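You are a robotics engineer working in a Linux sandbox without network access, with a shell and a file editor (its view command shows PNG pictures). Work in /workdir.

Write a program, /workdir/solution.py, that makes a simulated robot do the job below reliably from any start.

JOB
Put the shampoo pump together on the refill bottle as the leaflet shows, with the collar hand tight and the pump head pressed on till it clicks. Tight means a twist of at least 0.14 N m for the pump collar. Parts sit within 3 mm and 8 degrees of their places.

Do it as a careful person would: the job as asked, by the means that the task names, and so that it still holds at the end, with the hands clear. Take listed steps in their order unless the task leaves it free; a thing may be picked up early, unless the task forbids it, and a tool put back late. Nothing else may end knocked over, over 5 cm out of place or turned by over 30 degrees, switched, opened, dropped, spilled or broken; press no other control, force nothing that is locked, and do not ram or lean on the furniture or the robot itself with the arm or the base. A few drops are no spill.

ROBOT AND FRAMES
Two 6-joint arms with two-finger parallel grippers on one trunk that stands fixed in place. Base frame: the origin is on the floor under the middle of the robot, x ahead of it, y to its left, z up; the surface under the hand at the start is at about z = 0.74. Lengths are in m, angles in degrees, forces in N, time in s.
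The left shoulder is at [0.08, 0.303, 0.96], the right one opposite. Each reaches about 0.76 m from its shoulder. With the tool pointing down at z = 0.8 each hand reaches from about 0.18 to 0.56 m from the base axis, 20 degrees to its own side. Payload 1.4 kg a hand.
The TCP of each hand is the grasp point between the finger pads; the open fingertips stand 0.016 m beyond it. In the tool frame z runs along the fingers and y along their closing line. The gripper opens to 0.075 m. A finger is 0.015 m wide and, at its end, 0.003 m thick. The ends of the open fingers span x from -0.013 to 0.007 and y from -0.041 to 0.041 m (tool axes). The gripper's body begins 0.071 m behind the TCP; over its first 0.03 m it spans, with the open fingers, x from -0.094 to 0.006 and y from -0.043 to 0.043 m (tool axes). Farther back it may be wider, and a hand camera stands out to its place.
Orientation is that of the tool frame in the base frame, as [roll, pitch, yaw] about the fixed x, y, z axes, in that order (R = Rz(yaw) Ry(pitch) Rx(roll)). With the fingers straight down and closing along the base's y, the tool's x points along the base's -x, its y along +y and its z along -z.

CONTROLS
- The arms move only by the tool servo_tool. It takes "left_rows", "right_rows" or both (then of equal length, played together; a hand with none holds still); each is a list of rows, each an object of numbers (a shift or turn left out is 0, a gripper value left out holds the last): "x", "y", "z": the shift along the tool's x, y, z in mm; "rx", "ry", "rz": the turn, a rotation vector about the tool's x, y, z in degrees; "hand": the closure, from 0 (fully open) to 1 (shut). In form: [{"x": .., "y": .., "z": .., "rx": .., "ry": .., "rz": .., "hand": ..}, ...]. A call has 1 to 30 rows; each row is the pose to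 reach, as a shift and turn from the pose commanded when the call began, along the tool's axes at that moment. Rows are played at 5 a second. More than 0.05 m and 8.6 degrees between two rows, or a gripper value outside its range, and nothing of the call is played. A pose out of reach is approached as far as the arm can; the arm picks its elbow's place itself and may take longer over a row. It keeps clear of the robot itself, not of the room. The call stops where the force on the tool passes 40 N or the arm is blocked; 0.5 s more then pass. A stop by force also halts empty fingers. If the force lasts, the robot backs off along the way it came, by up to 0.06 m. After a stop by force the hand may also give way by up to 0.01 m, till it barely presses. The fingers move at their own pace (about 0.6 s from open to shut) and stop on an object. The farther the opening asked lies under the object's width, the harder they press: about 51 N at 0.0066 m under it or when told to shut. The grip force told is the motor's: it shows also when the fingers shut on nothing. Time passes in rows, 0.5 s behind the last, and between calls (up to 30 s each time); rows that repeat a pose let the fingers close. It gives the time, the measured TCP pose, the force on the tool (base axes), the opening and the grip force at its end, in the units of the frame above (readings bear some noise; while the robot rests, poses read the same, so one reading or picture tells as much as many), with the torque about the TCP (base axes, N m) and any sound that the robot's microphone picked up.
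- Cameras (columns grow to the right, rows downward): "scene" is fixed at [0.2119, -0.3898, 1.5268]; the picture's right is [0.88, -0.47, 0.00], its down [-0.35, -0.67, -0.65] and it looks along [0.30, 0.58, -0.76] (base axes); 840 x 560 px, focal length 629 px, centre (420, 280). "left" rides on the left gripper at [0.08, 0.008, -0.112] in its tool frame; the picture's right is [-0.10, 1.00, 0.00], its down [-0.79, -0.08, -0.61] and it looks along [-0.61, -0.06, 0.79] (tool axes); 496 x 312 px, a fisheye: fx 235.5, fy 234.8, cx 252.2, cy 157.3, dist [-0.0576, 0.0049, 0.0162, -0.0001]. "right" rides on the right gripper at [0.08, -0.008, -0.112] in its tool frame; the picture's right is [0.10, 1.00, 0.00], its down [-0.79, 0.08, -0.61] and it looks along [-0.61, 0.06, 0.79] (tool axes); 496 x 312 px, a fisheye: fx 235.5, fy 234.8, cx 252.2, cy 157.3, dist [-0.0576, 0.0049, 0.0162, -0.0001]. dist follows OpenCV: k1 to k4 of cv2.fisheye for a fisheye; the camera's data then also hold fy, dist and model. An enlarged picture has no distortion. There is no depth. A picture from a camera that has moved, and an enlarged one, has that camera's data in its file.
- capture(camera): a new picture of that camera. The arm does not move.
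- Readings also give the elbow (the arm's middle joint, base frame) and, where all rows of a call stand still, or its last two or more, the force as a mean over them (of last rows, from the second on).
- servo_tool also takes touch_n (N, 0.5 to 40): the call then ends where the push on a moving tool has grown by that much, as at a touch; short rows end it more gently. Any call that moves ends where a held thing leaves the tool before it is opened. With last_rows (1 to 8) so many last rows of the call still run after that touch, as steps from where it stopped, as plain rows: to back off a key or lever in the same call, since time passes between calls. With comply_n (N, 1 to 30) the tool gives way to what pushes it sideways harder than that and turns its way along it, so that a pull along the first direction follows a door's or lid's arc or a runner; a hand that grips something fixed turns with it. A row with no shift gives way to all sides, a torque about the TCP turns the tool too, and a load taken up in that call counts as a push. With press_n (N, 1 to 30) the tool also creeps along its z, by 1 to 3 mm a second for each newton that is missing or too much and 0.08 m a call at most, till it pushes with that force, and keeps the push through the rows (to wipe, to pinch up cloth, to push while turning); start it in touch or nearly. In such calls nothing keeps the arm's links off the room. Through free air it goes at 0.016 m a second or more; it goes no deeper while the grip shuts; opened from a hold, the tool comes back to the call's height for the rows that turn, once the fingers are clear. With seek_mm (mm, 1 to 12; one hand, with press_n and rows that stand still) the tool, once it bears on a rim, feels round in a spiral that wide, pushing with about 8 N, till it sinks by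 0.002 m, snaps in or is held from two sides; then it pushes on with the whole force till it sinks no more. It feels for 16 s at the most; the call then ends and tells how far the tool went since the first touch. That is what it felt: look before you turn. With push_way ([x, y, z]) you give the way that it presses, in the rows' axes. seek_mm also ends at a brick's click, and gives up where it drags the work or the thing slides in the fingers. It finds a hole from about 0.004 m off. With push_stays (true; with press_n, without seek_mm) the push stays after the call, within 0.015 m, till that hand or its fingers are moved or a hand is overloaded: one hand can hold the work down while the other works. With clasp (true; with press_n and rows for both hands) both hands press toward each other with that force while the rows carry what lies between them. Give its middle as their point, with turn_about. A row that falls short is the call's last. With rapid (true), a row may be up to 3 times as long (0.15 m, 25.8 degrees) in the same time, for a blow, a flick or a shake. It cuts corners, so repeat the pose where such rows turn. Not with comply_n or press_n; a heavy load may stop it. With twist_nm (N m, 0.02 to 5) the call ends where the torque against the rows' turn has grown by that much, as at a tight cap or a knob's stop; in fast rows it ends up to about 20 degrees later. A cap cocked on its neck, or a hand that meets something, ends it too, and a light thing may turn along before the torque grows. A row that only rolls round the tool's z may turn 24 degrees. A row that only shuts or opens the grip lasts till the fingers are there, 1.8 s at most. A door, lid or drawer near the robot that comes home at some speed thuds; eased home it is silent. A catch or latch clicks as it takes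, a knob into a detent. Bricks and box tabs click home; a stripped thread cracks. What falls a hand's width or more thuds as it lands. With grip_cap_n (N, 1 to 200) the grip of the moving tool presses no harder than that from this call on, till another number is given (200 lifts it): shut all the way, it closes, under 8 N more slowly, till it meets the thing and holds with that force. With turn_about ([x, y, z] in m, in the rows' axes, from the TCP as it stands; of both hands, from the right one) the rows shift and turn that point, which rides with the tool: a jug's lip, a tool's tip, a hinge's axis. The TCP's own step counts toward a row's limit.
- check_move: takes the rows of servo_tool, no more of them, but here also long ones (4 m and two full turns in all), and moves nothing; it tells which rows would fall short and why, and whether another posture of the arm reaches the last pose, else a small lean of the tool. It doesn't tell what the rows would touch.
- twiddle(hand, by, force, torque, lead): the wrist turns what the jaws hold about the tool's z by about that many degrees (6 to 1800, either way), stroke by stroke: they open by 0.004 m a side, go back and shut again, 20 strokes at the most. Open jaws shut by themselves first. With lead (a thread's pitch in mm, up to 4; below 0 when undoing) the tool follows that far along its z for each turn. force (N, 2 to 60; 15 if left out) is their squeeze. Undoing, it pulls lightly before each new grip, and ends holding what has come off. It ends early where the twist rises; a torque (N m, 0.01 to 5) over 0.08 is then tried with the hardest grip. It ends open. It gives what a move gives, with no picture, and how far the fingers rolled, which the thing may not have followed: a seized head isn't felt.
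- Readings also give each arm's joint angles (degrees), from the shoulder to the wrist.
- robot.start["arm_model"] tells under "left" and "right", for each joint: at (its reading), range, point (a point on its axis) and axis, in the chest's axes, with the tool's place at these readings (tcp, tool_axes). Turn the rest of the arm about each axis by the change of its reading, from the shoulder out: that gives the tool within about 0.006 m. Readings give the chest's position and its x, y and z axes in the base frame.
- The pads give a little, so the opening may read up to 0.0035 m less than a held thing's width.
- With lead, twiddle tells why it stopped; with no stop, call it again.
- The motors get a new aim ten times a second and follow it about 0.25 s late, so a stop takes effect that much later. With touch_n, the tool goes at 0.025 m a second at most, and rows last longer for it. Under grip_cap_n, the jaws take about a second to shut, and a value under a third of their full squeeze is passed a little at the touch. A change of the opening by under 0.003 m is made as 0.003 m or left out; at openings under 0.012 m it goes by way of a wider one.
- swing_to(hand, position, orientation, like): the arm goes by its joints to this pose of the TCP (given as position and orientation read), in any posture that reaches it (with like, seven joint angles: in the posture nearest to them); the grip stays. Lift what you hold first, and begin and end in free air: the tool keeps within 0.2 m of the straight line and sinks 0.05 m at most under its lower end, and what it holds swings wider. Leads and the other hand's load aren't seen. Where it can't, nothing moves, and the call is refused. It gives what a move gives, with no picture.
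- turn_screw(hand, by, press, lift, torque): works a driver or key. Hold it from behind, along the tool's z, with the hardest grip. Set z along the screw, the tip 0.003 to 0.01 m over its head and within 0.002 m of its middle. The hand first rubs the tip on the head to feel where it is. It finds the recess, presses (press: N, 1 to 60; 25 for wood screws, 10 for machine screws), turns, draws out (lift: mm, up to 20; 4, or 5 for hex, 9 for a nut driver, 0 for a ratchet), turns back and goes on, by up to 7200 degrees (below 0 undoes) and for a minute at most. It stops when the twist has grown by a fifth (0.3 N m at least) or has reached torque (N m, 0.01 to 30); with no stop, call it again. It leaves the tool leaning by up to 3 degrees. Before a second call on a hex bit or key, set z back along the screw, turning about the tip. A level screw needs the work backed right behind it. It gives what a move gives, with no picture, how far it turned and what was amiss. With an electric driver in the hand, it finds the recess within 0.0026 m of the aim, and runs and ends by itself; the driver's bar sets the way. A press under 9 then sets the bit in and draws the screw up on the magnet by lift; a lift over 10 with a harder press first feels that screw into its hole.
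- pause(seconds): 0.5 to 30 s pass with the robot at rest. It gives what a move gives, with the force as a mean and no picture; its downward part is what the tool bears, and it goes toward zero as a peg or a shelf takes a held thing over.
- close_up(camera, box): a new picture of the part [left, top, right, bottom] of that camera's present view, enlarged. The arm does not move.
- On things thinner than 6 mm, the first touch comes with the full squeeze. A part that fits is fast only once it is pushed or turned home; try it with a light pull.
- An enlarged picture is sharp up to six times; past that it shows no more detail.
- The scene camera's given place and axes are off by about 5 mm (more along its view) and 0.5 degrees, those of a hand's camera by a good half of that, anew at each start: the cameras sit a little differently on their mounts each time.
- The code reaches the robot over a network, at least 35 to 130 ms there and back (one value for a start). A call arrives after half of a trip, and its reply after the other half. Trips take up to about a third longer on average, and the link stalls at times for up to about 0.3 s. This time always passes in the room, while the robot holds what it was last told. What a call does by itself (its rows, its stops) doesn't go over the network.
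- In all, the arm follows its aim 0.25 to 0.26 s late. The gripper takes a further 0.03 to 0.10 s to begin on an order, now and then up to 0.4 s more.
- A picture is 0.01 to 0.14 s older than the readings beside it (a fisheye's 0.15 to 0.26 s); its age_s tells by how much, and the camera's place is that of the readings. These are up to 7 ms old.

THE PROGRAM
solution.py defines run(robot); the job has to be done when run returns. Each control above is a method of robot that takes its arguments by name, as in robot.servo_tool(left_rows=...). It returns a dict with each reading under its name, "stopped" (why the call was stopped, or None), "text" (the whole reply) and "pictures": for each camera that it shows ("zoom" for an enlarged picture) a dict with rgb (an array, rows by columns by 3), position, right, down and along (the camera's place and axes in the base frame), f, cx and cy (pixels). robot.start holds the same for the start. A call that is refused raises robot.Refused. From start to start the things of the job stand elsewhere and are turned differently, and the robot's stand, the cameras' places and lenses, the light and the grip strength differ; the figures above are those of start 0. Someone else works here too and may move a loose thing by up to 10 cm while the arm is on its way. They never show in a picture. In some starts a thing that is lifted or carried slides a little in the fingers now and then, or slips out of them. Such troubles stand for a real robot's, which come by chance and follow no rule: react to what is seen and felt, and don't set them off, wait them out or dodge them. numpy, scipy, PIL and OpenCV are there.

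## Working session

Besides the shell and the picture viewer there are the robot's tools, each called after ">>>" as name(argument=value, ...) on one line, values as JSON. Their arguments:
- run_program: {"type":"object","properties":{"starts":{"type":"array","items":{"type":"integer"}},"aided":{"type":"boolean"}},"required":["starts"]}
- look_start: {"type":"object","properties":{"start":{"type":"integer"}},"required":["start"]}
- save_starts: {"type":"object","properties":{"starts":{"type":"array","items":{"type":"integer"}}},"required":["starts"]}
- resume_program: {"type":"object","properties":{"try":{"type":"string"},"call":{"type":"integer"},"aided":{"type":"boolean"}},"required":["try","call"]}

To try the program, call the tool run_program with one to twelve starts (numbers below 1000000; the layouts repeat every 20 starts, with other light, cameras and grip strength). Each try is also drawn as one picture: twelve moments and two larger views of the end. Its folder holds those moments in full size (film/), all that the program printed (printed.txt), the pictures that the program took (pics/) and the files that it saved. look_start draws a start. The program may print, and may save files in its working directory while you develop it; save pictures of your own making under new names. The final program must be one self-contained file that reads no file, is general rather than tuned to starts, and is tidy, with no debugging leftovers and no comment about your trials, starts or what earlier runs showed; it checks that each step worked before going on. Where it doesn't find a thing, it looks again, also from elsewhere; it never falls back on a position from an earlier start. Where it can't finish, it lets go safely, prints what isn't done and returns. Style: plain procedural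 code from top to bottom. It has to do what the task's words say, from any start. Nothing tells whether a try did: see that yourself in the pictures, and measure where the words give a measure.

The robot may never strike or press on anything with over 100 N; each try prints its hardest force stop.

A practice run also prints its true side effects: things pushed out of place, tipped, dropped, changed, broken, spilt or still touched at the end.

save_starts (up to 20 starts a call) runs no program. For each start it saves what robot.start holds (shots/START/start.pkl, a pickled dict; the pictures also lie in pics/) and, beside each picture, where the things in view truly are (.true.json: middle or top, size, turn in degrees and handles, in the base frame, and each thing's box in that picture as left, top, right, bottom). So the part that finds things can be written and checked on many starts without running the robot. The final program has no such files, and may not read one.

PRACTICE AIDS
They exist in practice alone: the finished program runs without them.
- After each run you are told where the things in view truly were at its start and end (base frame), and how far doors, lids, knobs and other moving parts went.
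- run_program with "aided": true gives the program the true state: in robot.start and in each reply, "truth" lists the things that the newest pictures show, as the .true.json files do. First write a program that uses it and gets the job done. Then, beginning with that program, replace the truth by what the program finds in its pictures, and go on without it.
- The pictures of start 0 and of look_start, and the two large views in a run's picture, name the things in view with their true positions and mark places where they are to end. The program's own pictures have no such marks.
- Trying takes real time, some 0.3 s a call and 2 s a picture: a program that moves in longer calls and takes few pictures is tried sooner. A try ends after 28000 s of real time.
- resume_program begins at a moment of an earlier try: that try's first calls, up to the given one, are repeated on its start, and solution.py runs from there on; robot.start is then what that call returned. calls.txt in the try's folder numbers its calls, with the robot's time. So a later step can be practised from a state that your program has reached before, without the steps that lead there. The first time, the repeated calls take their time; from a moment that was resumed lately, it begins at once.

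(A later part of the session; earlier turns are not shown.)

```bash
cd /workdir && cat src/l_look.py src/m_hands.py
```

```text
# ---------------------------------------------------------------- going places and looking at things

def travel(robot, hand, *goals):
    """Take an arm on a clear way to the first of these postures that it can get to."""
    ways = (route(hand, goal, berth) for berth in (16, 7) for goal in goals if goal is not None)
    way = next(filter(None, ways), None)
    if way is None:
        raise RuntimeError(f"the {hand} arm has no clear way")
    path = [q for a, b in itertools.pairwise([arms[hand]["q"], *way]) for q in sweep(hand, a, b)]
    if follow(robot, {hand: path})["stopped"] or abs(arms[hand]["q"] - way[-1]).max() > 6:
        log("  off", hand, arms[hand]["q"], way[-1])  # DEBUG
        raise RuntimeError(f"the {hand} arm did not get through")


def park(robot, hand):
    if abs(arms[hand]["q"] - REST).max() > 5:
        travel(robot, hand, REST)


def viewpoints(hand, target, distances, elevations, bodies):
    """Clear postures in which a hand's camera faces a target: joint angles, and where the camera then is."""
    points, found = laden(hand), []
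    for away, azimuth, elevation in itertools.product(distances, range(0, 360, 20), elevations):
        eye = target + at(rz(azimuth) @ ry(-elevation), [away, 0, 0])
        postures = [joints_for(hand, aimed(hand, eye, target, roll), 6) for roll in range(-135, 181, 45)]
        for q in sorted((q for q in postures if q is not None), key=lambda q: norm(q - REST)):
            if clearance(hand, q, points, bodies, 18) >= 18:
                found.append((q, eye))
                break
    return found


def exposure(points, eye, bodies):
    """The share of the points that an eye sees past the bodies."""
    seen = np.ones(len(points), bool)
    for body, T, margin in bodies:
        seen[seen] = ~hidden(points[seen], eye, body, T, min(margin, 2))
    return seen.mean()


def next_view(robot, hand, options, target, eyes):
    """Go to the viewpoint that adds most to those in eyes. Options hold joint angles, eye and exposure."""
    def worth(option):
        q, eye, seen = option
        fresh = min([angle_between(eye - target, other - target) for other in eyes] + [65]) / 65
        return seen * fresh - abs(q - arms[hand]["q"]).max() / 600 - norm(eye - target) / 1000

    for q, eye, _ in sorted(options, key=worth, reverse=True)[:5]:
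        if route(hand, q, 16):
            travel(robot, hand, q)
            eyes.append(eye)
            return True
    return False


def look_at(robot, hand, name, middle, radius):
    """Enlarged views from three sides of the place where a thing is sought."""
    park(robot, OTHER[hand])
    points, others = middle + disc(min(radius / 2, 25), 0), around(name, *built * (name in built))
    elevations, options = (25, 40) if name == "bottle" else (38, 55, 72), []
    for away in (165, 240, 330):
        if len(options) < 6:
            options += [(q, eye, exposure(points, eye, others))
                        for q, eye in viewpoints(hand, middle, [away + 0.7 * radius], elevations, obstacles(hand))]
    eyes = []
    views = [close_up(robot, hand, middle, radius) for _ in range(3) if next_view(robot, hand, options, middle, eyes)]
    return [view for view in views if view]


def middle_of(name, T=None):
    return at(places[name] if T is None else T, BODIES[name]["middle"])


def set_bottle(T):
    """Enter the bottle, with all that is on it, upright at the place and turn of T."""
    T = shift(*T[:3, 3]) @ rz(heading(T[:3, 0]))
    places.update({name: T @ inv(places["bottle"]) @ places[name] for name in built[1:]}, bottle=T)


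def search(robot, hand, name, middle, radius, least):
    """Look for a thing within radius of a point, and enter it where it is seen. Returns whether it is."""
    views = look_at(robot, hand, name, middle, radius)
    T, support = find(views, name, middle[:2] + [[-radius], [radius]]) if len(views) > 1 else (None, 0)
    if support > least and name == "bottle":
        set_bottle(pose(places.get(name, T), T[:3, 3]))
    elif support > least:
        places[name] = T
    return support > least


def locate(robot, name):
    """Measure a thing from close by. Where it is not where it was, search farther and farther from there."""
    def looker(middle, turn=0):
        hands = sorted(free_hands(), key=lambda hand: -SIDE[hand] * middle[1])
        return hands[turn % len(hands)]

    near = BODIES[name]["radius"] + 25
    last = middle_of(name) if name in places else np.array([480, 300 if name in PARTS[:4] else -100, TABLE + 20])
    tiles = [np.array([x, y, last[2]]) for x in (310, 530) for y in (-300, -110, 90, 290, 470)]
    found = name in places and search(robot, looker(last), name, last, near, SEEN + 0.05)
    for turn, middle in [(0, last), (1, last), *((0, tile) for tile in sorted(tiles, key=lambda t: norm(t - last)))]:
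        found = found or (search(robot, looker(middle, turn), name, middle, 140, 0.3)
                          and search(robot, looker(middle_of(name), turn), name, middle_of(name), near, SEEN))
    if not found:
        raise RuntimeError(f"the {name} is nowhere to be seen")
    unsure.discard(name)
    report(name)  # DEBUG


def views_of(robot, hand, middle, radius):
    """What a hand's camera shows of a place, and the other one's if that is near. The first sets the frame."""
    views = [close_up(robot, eye, middle, radius) for eye in (hand, OTHER[hand])
             if norm((tool(eye) @ arms[eye]["mount"])[:3, 3] - middle) < 380]
    return [dict(view, doubt=view["doubt"] * (0.2 if view["hand"] == hand else 2)) for view in views if view]


def refit(robot, hand, name, doubt):
    """Correct the place of a thing that a hand is about to take, by that hand's picture."""
    middle, radius = middle_of(name), BODIES[name]["radius"] + 12
    if name == "bottle":
        middle, radius = at(places[name], 90 * UP), 55
    view = close_up(robot, hand, middle, radius)
    views = [dict(view, doubt=view["doubt"] / 5)] if view else []
    poses, support, _ = fit_hard(views, {name: guess(name, places[name], doubt)}, around(name), name, 8)
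    log("refit", name, support[name], gap(places[name], poses[name]))  # DEBUG
    if support[name] < SEEN - 0.1 * (name in ("ball", "spring")):
        raise RuntimeError(f"the {name} is not where it was")
    if name in built:
        set_bottle(shift(*middle_of(name, poses[name]) - middle_of(name)) @ places["bottle"])
    else:
        places[name] = poses[name]


def mouth(name):
    """The middle of the top of a thing on the bottle."""
    return at(places[name], UP * 2 * BODIES[name]["middle"][2])


def watch(robot, hand, name):
    """Take the other hand's camera to where it sees from the side how a held part goes onto the bottle."""
    watcher, target, q = OTHER[hand], mouth(SEATS[name].base), arms[hand]["q"]
    foot = at(tool(hand), arms[hand]["holds"][name][:3, 3])
    down = joints_for(hand, shift(z=TABLE + SEATS[name].drop - 10 - foot[2]) @ tool(hand), -30)
    postures = [q for q in (q, down, joints_for(hand, shift(z=45) @ tool(hand), -30)) if q is not None]
    bodies = obstacles(watcher) + [body for q in postures[1:] for body in arm_bodies(hand, q, 65)]
    screen = [body for q in postures[:2] for body in arm_bodies(hand, q, arms[hand]["opening"])]
    points = np.vstack([target + disc(14, 0, count=8), target + disc(9, 12, count=8)])
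    options = [(q, eye, exposure(points, eye, screen))
               for q, eye in viewpoints(watcher, target, (200, 260), (6, 18, 30), bodies)]
    seen = next_view(robot, watcher, options, target, [(tool(hand) @ arms[hand]["mount"])[:3, 3]])
    log("watch", seen, len(options), arms[watcher]["q"])  # DEBUG


def measure(robot, hand, name, doubt):
    """Measure a held part against the part that it goes onto. Returns its pose in the bottle's frame."""
    base, T = SEATS[name].base, tool(hand) @ arms[hand]["holds"][name]
    bottom, top = mouth(base) - 12 * UP, at(T, UP * 2 * BODIES[name]["middle"][2])
    views = views_of(robot, hand, (bottom + top) / 2, norm(top - bottom) / 2 + 22)
    slack = (1.5, 0.3, 1.5, 0.01, 0.01, 0.01) if name == "ball" else (2.5, 0.5, 2.5, 1.5, 5, 3)
    guesses = {name: (BODIES[name], T, tool(hand) @ TIPS, np.array(slack) * doubt),
               base: guess(base, places[base], np.array([2.5, 2, 0.3, 0.01]) * doubt)}
    poses, support, _ = fit_hard(views, guesses, around(base), name, 14 * (name != "ball"))
    if support[base] < SEEN:
        poses, support, _ = fit_hard(views, guesses | {name: (BODIES[name], poses[name], *guesses[name][2:])},
                                     around(base), base)
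    log("measure", name, support, "held", gap(T, poses[name]), "base", gap(places[base], poses[base]))  # DEBUG
    if support[base] < SEEN:
        raise RuntimeError(f"the {base} is not where it was")
    if support[name] < 0.3 and name != "ball":
        raise RuntimeError(f"the {name} is not seen in the hand")
    arms[hand]["holds"][name] = inv(tool(hand)) @ poses[name]
    set_bottle(shift(*at(poses[base], at(inv(places[base]), mouth(base))) - mouth(base)) @ places["bottle"])
    return inv(places["bottle"]) @ poses[name]


def inspect(robot, hand, name, doubt=(1.5, 4, 4, 4)):
    """Measure how a part sits on the bottle, and enter it there. Returns its pose in the bottle's frame, or None."""
    base = "barrel" if name in ("spring", "piston") else "collar" if name == "head" else "bottle"
    top = max(mouth(name)[2], mouth(base)[2])
    views = views_of(robot, hand, np.r_[places["bottle"][:2, 3], top - 25], 50)
    guesses = {name: guess(name, places[name], doubt), base: guess(base, places[base], (2.5, 2, 0.3, 0.01))}
    poses, support, _ = fit_hard(views, guesses, around(name, base), name)
    T = shift(*middle_of(base) - middle_of(base, poses[base])) @ poses[name]
    log("inspect", name, support, inv(places["bottle"]) @ T, "base", gap(places[base], poses[base]))  # DEBUG
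    if min(support.values()) < SEEN:
        return None
    places[name] = T
    set_bottle(shift(*middle_of(base, poses[base]) - middle_of(base)) @ places["bottle"])
    return inv(places["bottle"]) @ places[name]


def read_label(robot):
    """Find from its label how the bottle is turned."""
    views = []
    for hand in free_hands():
        views += look_at(robot, hand, "bottle", at(places["bottle"], 50 * UP), 60)
        yaw, plainness = label_yaw(views, places["bottle"]) if views else (0, 0)
        log("label", yaw, plainness, heading(places["bottle"][:3, 0]))  # DEBUG
        if plainness > 0.25:
            return set_bottle(pose(rz(yaw), places["bottle"][:3, 3]))
    raise RuntimeError("the label is not to be seen")


# ---------------------------------------------------------------- taking and placing things

def slide(robot, hand, goal, pace=10.0):
    if not glide(robot, hand, goal, pace):
        raise RuntimeError(f"the {hand} hand was stopped short")


def gripping(hand):
    """Whether the jaws stand as wide as the thing that they were shut on."""
    return -5 < arms[hand]["opening"] - arms[hand]["width"] < 4


def check_grip(hand, name):
    if not gripping(hand):
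        log("opening", arms[hand]["opening"], arms[hand]["width"])  # DEBUG
        raise RuntimeError(f"the {name} is not in the hand")


def reach(robot, name, grasp, doubt, back=backed):
    """Shut the jaws on a thing, looking at it on the way in."""
    hand = grasp.hand
    jaws(robot, hand, grasp.opening)
    travel(robot, hand, joints_for(hand, back(places[name] @ grasp.pose, hover(name))))
    for away in (hover(name) / 2, 0):
        refit(robot, hand, name, doubt)
        slide(robot, hand, back(places[name] @ grasp.pose, away), 6)
    log("at grasp", gap(tool(hand), places[name] @ grasp.pose))  # DEBUG
    jaws(robot, hand, 0, FORCE[name])
    log("gripped", arms[hand]["opening"], DEV["reply"][hand + "_finger_force"])  # DEBUG
    arms[hand]["width"] = grasp.width
    check_grip(hand, name)


def take(robot, name, grasp, doubt, back=backed):
    """Grasp a thing, and enter it in the hand, centred between the jaws."""
    reach(robot, name, grasp, doubt, back)
    frame = inv(tool(grasp.hand))
    frame = shift(y=-at(frame @ places[name], grasp.pose[2, 3] * UP)[1]) @ frame
    arms[grasp.hand]["holds"] = {part: frame @ places.pop(part) for part in (built if name in built else [name])}


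def release(robot, hand, play=22.0):
    """Open the jaws by so much, and enter what they held where it then is."""
    places.update({name: tool(hand) @ H for name, H in arms[hand]["holds"].items()})
    arms[hand]["holds"] = {}
    jaws(robot, hand, arms[hand]["opening"] + play)


def withdraw(robot, hand, back=backed):
    """Draw a hand back till it and its load are clear of everything, or as far as the arm reaches."""
    points, bodies = laden(hand), obstacles(hand)
    for away in range(45, 200, 15):
        q = joints_for(hand, back(tool(hand), away))
        if q is None or clearance(hand, q, points, bodies, 14) >= 14:
            break
    glide(robot, hand, back(tool(hand), away), 9)


def low_way(hand, goal):
    """Postures on the lowest clear way by which a hand can carry the bottle upright to goal, or None."""
    start, points = tool(hand), laden(hand)
    bodies = [(body, T, margin + 4) for body, T, margin in obstacles(hand)]
    step = gap(start, goal)
    aside = unit(np.cross(UP, step[:3]))
    for lift, bow in itertools.product((10, 24, 45, 70, 100), (0, 20, -20, 45, -45, 75, -75)):
        poses = [shift(*UP * lift + aside * bow * np.sin(np.pi * t)) @ nudged(start, step * t) for t in paced(24)]
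        path = [joints_for(hand, T) for T in poses]
        if all(q is not None and clearance(hand, q, points, bodies) > (3 if 3 <= i <= 20 else -2)
               for i, q in enumerate(path)):
            log("carry", lift, bow)  # DEBUG
            return [pressing(hand, T, -4) for T in [raised(start, lift * t) for t in paced(lift // 6 + 2)] + poses]
    return None


def stand_bottle(robot, hand):
    """Lower the held bottle onto the table and let go of it."""
    foot = at(tool(hand), arms[hand]["holds"]["bottle"][:3, 3])
    glide(robot, hand, raised(tool(hand), TABLE - 2 - foot[2]), 4)
    release(robot, hand)
    set_bottle(pose(places["bottle"], np.r_[middle_of("bottle")[:2], TABLE]))
    withdraw(robot, hand)


def bring_bottle(robot):
    """Stand the bottle on a free spot that both hands reach well, unless it is on one."""
    if "bottle" in unsure or "bottle" not in places:
        locate(robot, "bottle")
    spots = [np.array([x, y, TABLE]) for y in (0, 20, -20, 45, -45) for x in (380, 362, 398)]
    if min(norm(spot - places["bottle"][:3, 3]) for spot in spots) < 15:
        return
    spot = max(spots, key=lambda spot: room(spot + BODIES["bottle"]["skin"], things(*built), 0, 12))
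    goal = pose(places["bottle"], spot)
    for hand in SIDE:
        park(robot, hand)
    value, grasp, _ = choose_grasp("bottle", goal, 0)
    if value < -50:
        raise RuntimeError("the bottle cannot be taken")
    take(robot, "bottle", grasp, (2, 0.7, 0.01, 0.01))
    way = low_way(grasp.hand, goal @ inv(arms[grasp.hand]["holds"]["bottle"]))
    if way is None or follow(robot, {grasp.hand: way})["stopped"]:
        raise RuntimeError("the bottle could not be carried")
    check_grip(grasp.hand, "bottle")
    stand_bottle(robot, grasp.hand)
    refit(robot, grasp.hand, "bottle", (3, 0.7, 0.01, 0.01))


def hand_over(robot, name, giver, meeting_pose, taking):
    """Hold a part out and pass it to the other hand."""
    travel(robot, giver, joints_for(giver, meeting_pose))
    check_grip(giver, name)
    places[name] = tool(giver) @ arms[giver]["holds"][name]
    refit(robot, giver, name, (2, 2, 4, 4))
    take(robot, name, taking, (2.5, 2.5, 3, 3), drawn)
    arms[giver]["holds"] = {}
    release(robot, giver, 12)
    slide(robot, giver, drawn(tool(giver), 50), 8)


def fetch(robot, name):
    """Find a part and take it in a grasp in which it can be put on the bottle. Returns the hand."""
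    if name in unsure or name not in places:
        locate(robot, name)
    for hand in SIDE:
        park(robot, hand)
    goal, taking = places["bottle"] @ shift(z=SEATS[name].height), None
    for least in (0.5, -3.5):
        value, grasp, stance = choose_grasp(name, goal, least)
        log("grasp", name, value, grasp)  # DEBUG
        if value < -50:
            value, grasp, taking, stance, meeting_pose = choose_handover(name, goal, least)
            log("handover", value, grasp, taking, meeting_pose)  # DEBUG
        if value > -50:
            break
    else:
        raise RuntimeError(f"the {name} cannot be taken")
    places[name] = stance
    take(robot, name, grasp, (2, 0.7, 0.01, 0.01) if name == "ball" else (2, 0.7, 2, 2))
    withdraw(robot, grasp.hand, raised)
    check_grip(grasp.hand, name)
    if taking:
        hand_over(robot, name, grasp.hand, meeting_pose, taking)
    return (taking or grasp).hand


def bring(robot, hand, name):
    """Carry a part over the bottle."""
    park(robot, OTHER[hand])
    G, goal = inv(arms[hand]["holds"][name]), places["bottle"] @ shift(z=SEATS[name].height)
    ratings = ways_to_leave(hand, name, goal, G, arms[hand]["width"], -10)
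    over = raised(goal, stack_top() + 12 - goal[2, 3])
    azimuths = [0] if name == "head" else [AZIMUTHS[k] for k in np.argsort(-ratings)[:4] if ratings[k] > -50]
    travel(robot, hand, *(joints_for(hand, over @ rz(azimuth) @ G, 0) for azimuth in azimuths))
    check_grip(hand, name)


def on_axis(hand, name, height):
    """The pose of the jaws that holds a part in line at a height over the bottle's foot.

    The collar has to find the piston, which may lean, before it finds the barrel.
    """
    H, centre = arms[hand]["holds"][name], mouth(SEATS[name].base)
    if name == "collar":
        centre += ramp(height, 134, 140) * (mouth("piston") - centre)
    R = (tool(hand) @ H)[:3, :3]
    R = places["bottle"] if name == "head" else tipping(R[:, 2], UP) @ R
    return pose(R, (*centre[:2], places["bottle"][2, 3] + height)) @ inv(H)


def leading_point(name):
    """The point on a part's axis at which its close fit begins."""
    return UP * (stack_top() - places["bottle"][2, 3] - SEATS[name].entry)


def line_up(robot, hand, name, height, within):
    """Bring a held part in line at this height, measuring till it is within so many mm."""
    for turn in range(7):
        check_grip(hand, name)
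        measure(robot, hand, name, 0.5 if turn else 1)
        goal, point = on_axis(hand, name, height), at(arms[hand]["holds"][name], leading_point(name))
        miss, tilt = at(goal, point) - at(tool(hand), point), norm(gap(tool(hand), goal)[3:])
        log("  miss", miss, tilt)  # DEBUG
        if norm(miss[:2]) < within + 0.2 * turn and abs(miss[2]) < 5 and tilt < 2.5:
            return
        slide(robot, hand, goal, 5)
        if within < 2:
            settle(robot, hand, goal, point)
    raise RuntimeError(f"the {name} could not be lined up")


def lower(robot, hand, name, end, pace):
    """Lower a held part in line to a height."""
    start = at(tool(hand), arms[hand]["holds"][name][:3, 3])[2] - places["bottle"][2, 3]
    heights = start + (end - start) * paced(int(abs(end - start) / pace) + 2)
    path = [joints_for(hand, on_axis(hand, name, height), -1) for height in heights]
    if any(q is None for q in path) or follow(robot, {hand: path})["stopped"]:
        raise RuntimeError(f"the {name} could not be lowered")
    check_grip(hand, name)


def insert(robot, hand, name):
    """Line a held part up and lower it into its place, again and again till it is seen to be in."""
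    seat = SEATS[name]
    watch(robot, hand, name)
    if leading_point(name)[2] > 5:
        line_up(robot, hand, name, seat.entry + leading_point(name)[2] + 12, 3.5)
        lower(robot, hand, name, seat.entry + 9, 5)
    for _ in range(5):
        line_up(robot, hand, name, seat.entry + 9, 2 if name in ("ball", "barrel") else 1)
        end = min(lowest(name, inv(arms[hand]["holds"][name]), arms[hand]["width"]), seat.drop - 3)
        lower(robot, hand, name, end - 2.5 * (end < seat.height + 1), 2.5)
        T = measure(robot, hand, name, 0.8)
        off = norm((at(places["bottle"] @ T, leading_point(name)) - mouth(seat.base))[:2])
        log("  lowered to", end, T, "off", off, DEV["reply"][hand + "_force"]), report(name, "bottle")  # DEBUG
        if T[2, 3] < seat.drop and off < 3.5 and angle_between(T[:3, 2], UP) < 8:
            return
        slide(robot, hand, raised(tool(hand), seat.entry + 9 - T[2, 3]), 5)
    raise RuntimeError(f"the {name} does not go in")


def seated(robot, hand, name):
    """Whether a part that has been let go sits in its place. The ball and the spring sink out of sight."""
    nominal = places["bottle"] @ shift(z=SEATS[name].height)
    if name in ("ball", "spring"):
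        T = inspect(robot, hand, name) if name == "spring" else None
        good = "thud" not in "".join(sounds) and (T is None or T[2, 3] < SEATS[name].height + 15)
    else:
        left_at, places[name] = places[name], nominal
        if (T := inspect(robot, hand, name)) is None:
            places[name] = left_at
            T = inspect(robot, hand, name, (2, 8, 6, 6))
        good = T is not None and T[2, 3] < SEATS[name].height + 3 and T[2, 2] > np.cos((12 if name == "piston" else 6) * RAD)
    if good and name in PARTS[:4]:
        places[name] = places["bottle"] @ shift(z=SEATS[name].height)
    if not good and T is None:
        lose(name)
    report(name, "bottle")  # DEBUG
    return good


def lose(name):
    """Enter a thing that has fallen as lying somewhere below where it was."""
    places[name] = raised(places[name], TABLE - at(places[name], BODIES[name]["skin"])[:, 2].min())
    unsure.add(name)
```

```bash
cd /workdir && cat src/n_job.py dev/hook.py build.py dev/q1.py dev/mont.py
```

```text
# ---------------------------------------------------------------- the job

def mount(robot, name):
    """Put a part on the bottle."""
    hand = next((hand for hand in SIDE if name in arms[hand]["holds"]), None) or fetch(robot, name)
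    bring(robot, hand, name)
    sounds.clear()
    try:
        insert(robot, hand, name)
    except RuntimeError:
        if gripping(hand):
            raise
    if name == "head":
        press_head(robot, hand)
    release(robot, hand)
    note(robot.pause(seconds=0.5))
    withdraw(robot, hand)
    if not seated(robot, hand, name):
        raise RuntimeError(f"the {name} is not in its place")
    built.append(name)


def swivel(hand, start, end, force=0.0):
    """Postures that take the jaws round the collar from one azimuth to another."""
    steps = paced(int(abs(end - start) / 5.5) + 1)
    return [pressing(hand, collar_grip(start + (end - start) * t), force) for t in steps]


def stroke(robot, hand, start, end):
    """Turn the collar by one stroke. Returns whether its twist rose."""
    jaws(robot, hand, 0, FORCE["collar"])
    arms[hand]["width"] = SPOTS["collar"][0][1]
    check_grip(hand, "collar")
    reply = follow(robot, {hand: swivel(hand, start, end, 4)}, twist_nm=0.2)
    log("stroke", reply["stopped"], reply[hand + "_wrist_torque"], reply[hand + "_force"], heading(-tool(hand)[:3, 0]))  # DEBUG
    if not reply["stopped"]:
        ease(robot, hand)
    jaws(robot, hand, 62)
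    return bool(reply["stopped"])


def tighten(robot):
    """Hold the bottle with one hand and screw the collar tight with the other."""
    for hand in SIDE:
        park(robot, hand)
    value, grasp, start, end = choose_hold()
    log("hold", value, grasp, start, end)  # DEBUG
    if value < -50:
        raise RuntimeError("the bottle cannot be held")
    holder, hand = grasp.hand, OTHER[grasp.hand]
    reach(robot, "bottle", grasp, (2, 0.7, 0.01, 0.01))
    ease(robot, holder)
    jaws(robot, hand, 62)
    travel(robot, hand, joints_for(hand, raised(collar_grip(start), 40)))
    stops = 0
    for _ in range(int(2000 / (start - end)) + 4):
        T = inspect(robot, hand, "collar", (1.5, 2, 1, 1))
        report("collar", "bottle")  # DEBUG
        if T is None:
            raise RuntimeError("the collar is not where it was")
        if stops >= 2 and T[2, 3] < TIGHT + 2:
            break
        slide(robot, hand, collar_grip(start), 6)
        stops = stops + 1 if stroke(robot, hand, start, end) else 0
        follow(robot, {hand: swivel(hand, start - (start - heading(-tool(hand)[:3, 0]) + 20) % 360 + 20, start)})
    else:
        raise RuntimeError("the collar does not get tight")
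    places["piston"] = places["bottle"] @ shift(z=SEATS["piston"].height)
    withdraw(robot, hand)
    park(robot, hand)
    release(robot, holder)
    withdraw(robot, holder)


def press_head(robot, hand):
    """Press the held head down till it clicks."""
    jaws(robot, hand, 0, 50)
    for force in range(5, 36, 5):
        height = at(tool(hand), arms[hand]["holds"]["head"][:3, 3])[2] - places["bottle"][2, 3]
        reply = follow(robot, {hand: [pressing(hand, on_axis(hand, "head", height), force)] * 2})
        log("press", force, height, reply[hand + "_force"], arms[hand]["opening"], sounds[-1])  # DEBUG
        close_up(robot, hand, mouth("collar"), 60), report("head", "piston", "bottle")  # DEBUG
        if "click" in "".join(sounds):
            break
    ease(robot, hand)


def clear_hands(robot):
    """Stand a held bottle down, open hands that carry nothing, and draw both arms back."""
    for hand in SIDE:
        ease(robot, hand)
    for hand, arm in sorted(arms.items(), key=lambda item: -tool(item[0])[2, 3]):
        if arm["holds"] and not gripping(hand):
            fallen = next(iter(arm["holds"]))
            release(robot, hand)
            set_bottle(pose(places[fallen], np.r_[places[fallen][:2, 3], TABLE])) if fallen == "bottle" else lose(fallen)
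        elif "bottle" in arm["holds"]:
            stand_bottle(robot, hand)
        elif arm["shut"] and not arm["holds"]:
            release(robot, hand, 14)
        if abs(arm["q"] - REST).max() > 5:
            withdraw(robot, hand, raised if arm["holds"] else backed)
            park(robot, hand)


def attempt(robot, step, *names):
    """Carry out a step. After a mishap, draw back, look afresh and try again."""
    for turn in range(5):
        try:
            if turn:
                unsure.update(["bottle", *names])
                clear_hands(robot)
                bring_bottle(robot)
            return step(robot, *names)
        except (RuntimeError, robot.Refused) as error:
            problem = str(error)
            log("PROBLEM", problem)  # DEBUG
    raise RuntimeError(problem)


def put_down(robot, hand):
    """Lay what a hand holds on a free patch of the table."""
    points, bodies = laden(hand), obstacles(hand)
    for x, y, yaw in itertools.product((330, 280, 380), (150, 220, 290), range(0, 360, 45)):
        T = shift(x, SIDE[hand] * y) @ rz(yaw) @ ry(180)
        T = raised(T, TABLE + 1 - at(T, points)[:, 2].min())
        if rating(hand, [T, raised(T, 50)], points, bodies, 0) > -50:
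            travel(robot, hand, joints_for(hand, raised(T, 50)))
            glide(robot, hand, T, 5)
            release(robot, hand)
            return withdraw(robot, hand)


def run(robot):
    steps = [("move the bottle into reach", bring_bottle), *((f"put on the {name}", mount, name) for name in PARTS[:-1]),
             ("tighten the collar", tighten), ("read the label", read_label), ("put on the head", mount, "head")]
    try:
        survey(robot)
        while steps:
            attempt(robot, *steps[0][1:])
            checkpoint(steps[0][0].split()[-1])  # DEBUG
            steps.pop(0)
        print("The pump is assembled.")
    except (RuntimeError, robot.Refused) as problem:
        print(f"Stopped: {problem}. Not done:", "; ".join(step[0] for step in steps))
    try:
        clear_hands(robot)
        for hand in SIDE:
            if arms[hand]["holds"]:
                put_down(robot, hand)
    except (RuntimeError, robot.Refused) as problem:
        print(f"The hands could not be cleared: {problem}.")
import pickle,time,os,traceback,sys,copy,re
np.set_printoptions(precision=2,suppress=True,linewidth=200,legacy='1.25')
DEV={'calls':0,'time':0,'truth':{},'first':{},'t0':time.time(),'gauge':np.eye(4),'n':0,'dyn':[]}
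NAMES={'bottle':'refill bottle','seal':'neck seal','barrel':'pump barrel','ball':'valve ball','spring':'pump spring','piston':'piston','collar':'pump collar','head':'pump head','valve board':'valve board','plunger board':'plunger board'}
START=int(re.search(r'start(\d+)',os.getcwd()).group(1)) if 'start' in os.getcwd() else 0
def fmt(a):
    if isinstance(a,float): return '%.2f'%a
    if isinstance(a,dict): return '{'+', '.join(f'{k}: {fmt(v)}' for k,v in a.items())+'}'
    if isinstance(a,(list,tuple)): return '['+', '.join(map(fmt,a))+']'
    if isinstance(a,np.ndarray) and a.shape==(4,4): return '<%s z%s y%.0f>'%(a[:3,3].round(1),a[:3,2].round(2),heading(a[:3,0]))
    return str(a)
def log(*a):
    with open('log.txt','a') as f: f.write('%d %.0fs '%(DEV['calls'],DEV['time'])+' '.join(map(fmt,a))+'\n')
def keep_truth(r):
    t=r.get('truth')
    if t:
        for x in (t['things'] if isinstance(t,dict) and 'things' in t else t):
            if isinstance(x,dict): DEV['truth'][x['name']]=dict(x,call=DEV['calls']);DEV['first'].setdefault(x['name'],x)
def report(*names):
    for n in names:
        t=DEV['truth'].get(NAMES[n])
        if t:
            c=np.array(t['centre'])*1e3
            log('   TRUTH',n,c,'tilt',t['tilt'],'yaw',t['yaw'],'z',np.array(t['foot_top_z'])*1e3-740,'age',DEV['calls']-t['call'],*(('err',at(inv(DEV['gauge']),middle_of(n))-c,'tilt',angle_between(places[n][:3,2],UP)) if n in places else ()),{k:v for k,v in t.items() if k not in ('name','centre','size','yaw','tilt','foot_top_z','box','call')} or '')
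class Spy:
    def __init__(s,robot): s.robot=robot;s.start=robot.start;s.Refused=robot.Refused;keep_truth(robot.start)
    def __getattr__(s,name):
        def call(**k):
            DEV['calls']+=1
            try: r=getattr(s.robot,name)(**k)
            except s.Refused as e:
                log('REFUSED',name,str(e)[:300]);raise
            DEV['time']=r.get('time',DEV['time']);keep_truth(r)
            if 'left_position' in r:
                DEV['reply']={k:v for k,v in r.items() if k not in('pictures','truth')}
                DEV['dyn'].append((DEV['calls'],name,{h:a.get('command') for h,a in arms.items()},DEV['reply']))
                other=[l for l in r['text'].split('\n') if l and not re.match(r'(left|right|time|chest)',l)]
                if other and name!='swing_to': log('   SAID',name,' | '.join(other)[:500])
            return r
        return call
def dump(name,obj):
    with open(name,'wb') as f: pickle.dump(obj,f)
def checkpoint(tag):
    dump('state_%s.pkl'%tag,dict(arms=arms,places=places,fixed=fixed,built=built,unsure=unsure,dev={k:DEV[k] for k in ('calls','time','truth','first','gauge')},extra=DEV.get('extra')))
    log('CHECKPOINT',tag)
def restore(path):
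    d=pickle.load(open(path,'rb'));arms.update(d['arms']);places.update(d['places']);fixed.update(d['fixed']);built[:]=d['built'];unsure.update(d['unsure']);DEV.update(d['dev']);DEV['extra']=d['extra']
def cached(robot):
    P,A,Gg,L=pickle.load(open(f'/workdir/data/found{START}.pkl','rb'))
    wake(robot)
    for h in SIDE: arms[h].update({k:A[h][k] for k in ('base','offset','mount','table')})
    places.update(P);fixed['leaflet']=(solid('white',blocks=L[0]['pieces'],spacing=50),*L[1:]);DEV['gauge']=Gg
    fixed['deck']=(DECK,np.eye(4),1.0)
    follow(robot,{h:sweep(h,arms[h]['q'],REST) for h in SIDE})
def pack(v): return {**{k:x for k,x in v.items() if k!='hands'},'rgb':cv2.imencode('.jpg',v['rgb'],[1,97])[1]}
def bodyname(b): return next((n for n in LOOKS if LOOKS[n] is b or BODIES[n] is b),'post' if b is POST else None)
_fit,_find=fit,find
def overlay(v,cam,things,others):
    v=dict(v,T=cam);im=v['rgb'].copy()
    for body,T in things:
        p,t,a,free=visible_edges(v,body,T,[*v['hands'],*others,*[(b,U,0) for b,U in things if U is not T]])
        for u,f in zip(project(v,p),free): cv2.circle(im,tuple(u.round().astype(int).tolist()),1,(0,255,0) if f else (255,255,0),-1)
    return im
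def keep(kind,views,names,things,cams,others,**more):
    DEV['n']+=1;os.makedirs('ov',exist_ok=True);tag='ov/%04d_%s_%s'%(DEV['calls'],kind,'_'.join(map(str,names)))
    if len(views)>5 or not views: return
    cv2.imwrite(tag+'.jpg',np.hstack([overlay(v,cams.get(v['stand'],v['T']),things,others) for v in views])[...,::-1],[1,88])
    dump(tag+'.pkl',dict(views=[pack(v) for v in views],arms=arms,places=places,built=built,truth=DEV['truth'],gauge=DEV['gauge'],others=[(bodyname(b),T,m) for b,T,m in others],**more))
_fit_hard=fit_hard
def fit_hard(views,guesses,others,*a,**k):
    r=_fit_hard(views,guesses,others,*a,**k)
    if 1:
        keep('fit',views,list(guesses),[(guesses[n][0],r[0][n]) for n in guesses],r[2],others,guesses={n:(bodyname(g[0]),*g[1:]) for n,g in guesses.items()},result=r)
    return r
def find(views,name,*a,**k):
    DEV['finding']=True
    try: T,sup=_find(views,name,*a,**k)
    finally: DEV['finding']=False
    keep('find',views,[name],[(LOOKS[name],T)] if T is not None else [],{},around(name),args=a,result=T)
    log('found',name,T,sup)
    return T,sup
def hooked(f):
    def g(robot):
        try: f(Spy(robot))
        except Exception:
            log(traceback.format_exc());print(traceback.format_exc()[-200:])
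        log('real',time.time()-DEV['t0'],'cpu',time.process_time());dump('dyn.pkl',DEV['dyn'])
    return g

def gauge():
    names=[n for n in places if NAMES[n] in DEV['truth']]
    A=np.array([np.array(DEV['truth'][NAMES[n]]['centre'])*1e3 for n in names]);B=np.array([middle_of(n) for n in names])
    ok=norm(A-B)<25;a=A[ok]-A[ok].mean(0);b=B[ok]-B[ok].mean(0);yaw=np.degrees(np.arctan2((a[:,0]*b[:,1]-a[:,1]*b[:,0]).sum(),(a[:,:2]*b[:,:2]).sum()))
    DEV['gauge']=shift(*B[ok].mean(0)[:2])@rz(yaw)@shift(*-A[ok].mean(0)[:2]);log('survey errors',dict(zip(names,at(inv(DEV['gauge']),B)-A)),'unsure',unsure)
_survey=survey
def survey(robot):
    _survey(robot)
    if DEV['truth']: gauge()
    checkpoint('survey')
"""build.py final | build.py [dev/experiment.py]  -> solution.py"""
import glob,sys,re
src=''.join(open(f).read() for f in sorted(glob.glob('/workdir/src/*.py')))
if sys.argv[1:]==['final']:
    src=''.join(l for l in src.splitlines(True) if not l.rstrip().endswith('# DEBUG'))
else:
    src+='\n\n'+open('/workdir/dev/hook.py').read()
    if sys.argv[1:]: src+='\n\n'+open(sys.argv[1]).read()
    src+='\nrun=hooked(run)\n'
compile(src,'solution.py','exec')
open('/workdir/solution.py','w').write(src)
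print(len(src.splitlines()),'lines')
from lib import *
def loadov(f):
    d=pickle.load(open(f,'rb'));arms.clear();arms.update(d['arms']);places.clear();places.update(d['places']);built[:]=d['built'];fixed.clear()
    for v in d['views']: v['rgb']=cv2.imdecode(v['rgb'],1);locate_view(v)
    d['others']=[((POST if n=='post' else BODIES[n]),T,m) for n,T,m in d['others'] if n]
    return d
if __name__=='__main__':
    ims=[]
    for f in sys.argv[2:]:
        d=loadov(f)
        for v in d['views']:
            print(v['table'])
            ims+=[v['rgb'],np.repeat((likeness(sys.argv[1],v['rgb'],v['table'])*255).astype(np.uint8)[...,None],3,2)]
    sheet(ims,cols=6,size=260)
import cv2,sys,glob,numpy as np
size=int(sys.argv[1]);cols=1560//size;ims=[]
for pat in sys.argv[2:]:
    r,rest=pat.split(':');r,k=r.split('s')
    for c in rest.split(','):
      for f in sorted(glob.glob(f'/workdir/runs/{int(r):03d}_start{k}/ov/{c.zfill(4) if c.isdigit() else c}*.jpg')):
        im=cv2.imread(f);h=im.shape[0]
        for i in range(im.shape[1]//h):
            t=cv2.resize(im[:,i*h:(i+1)*h],(size,size),interpolation=cv2.INTER_AREA)
            cv2.putText(t,f's{k} '+f.split('/')[-1][:-4],(3,12),0,.4,(255,255,255),1);ims.append(t)
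while len(ims)%cols: ims.append(np.zeros_like(ims[0]))
cv2.imwrite('/workdir/pics/v.png',np.vstack([np.hstack(ims[i:i+cols]) for i in range(0,len(ims),cols)]))
```

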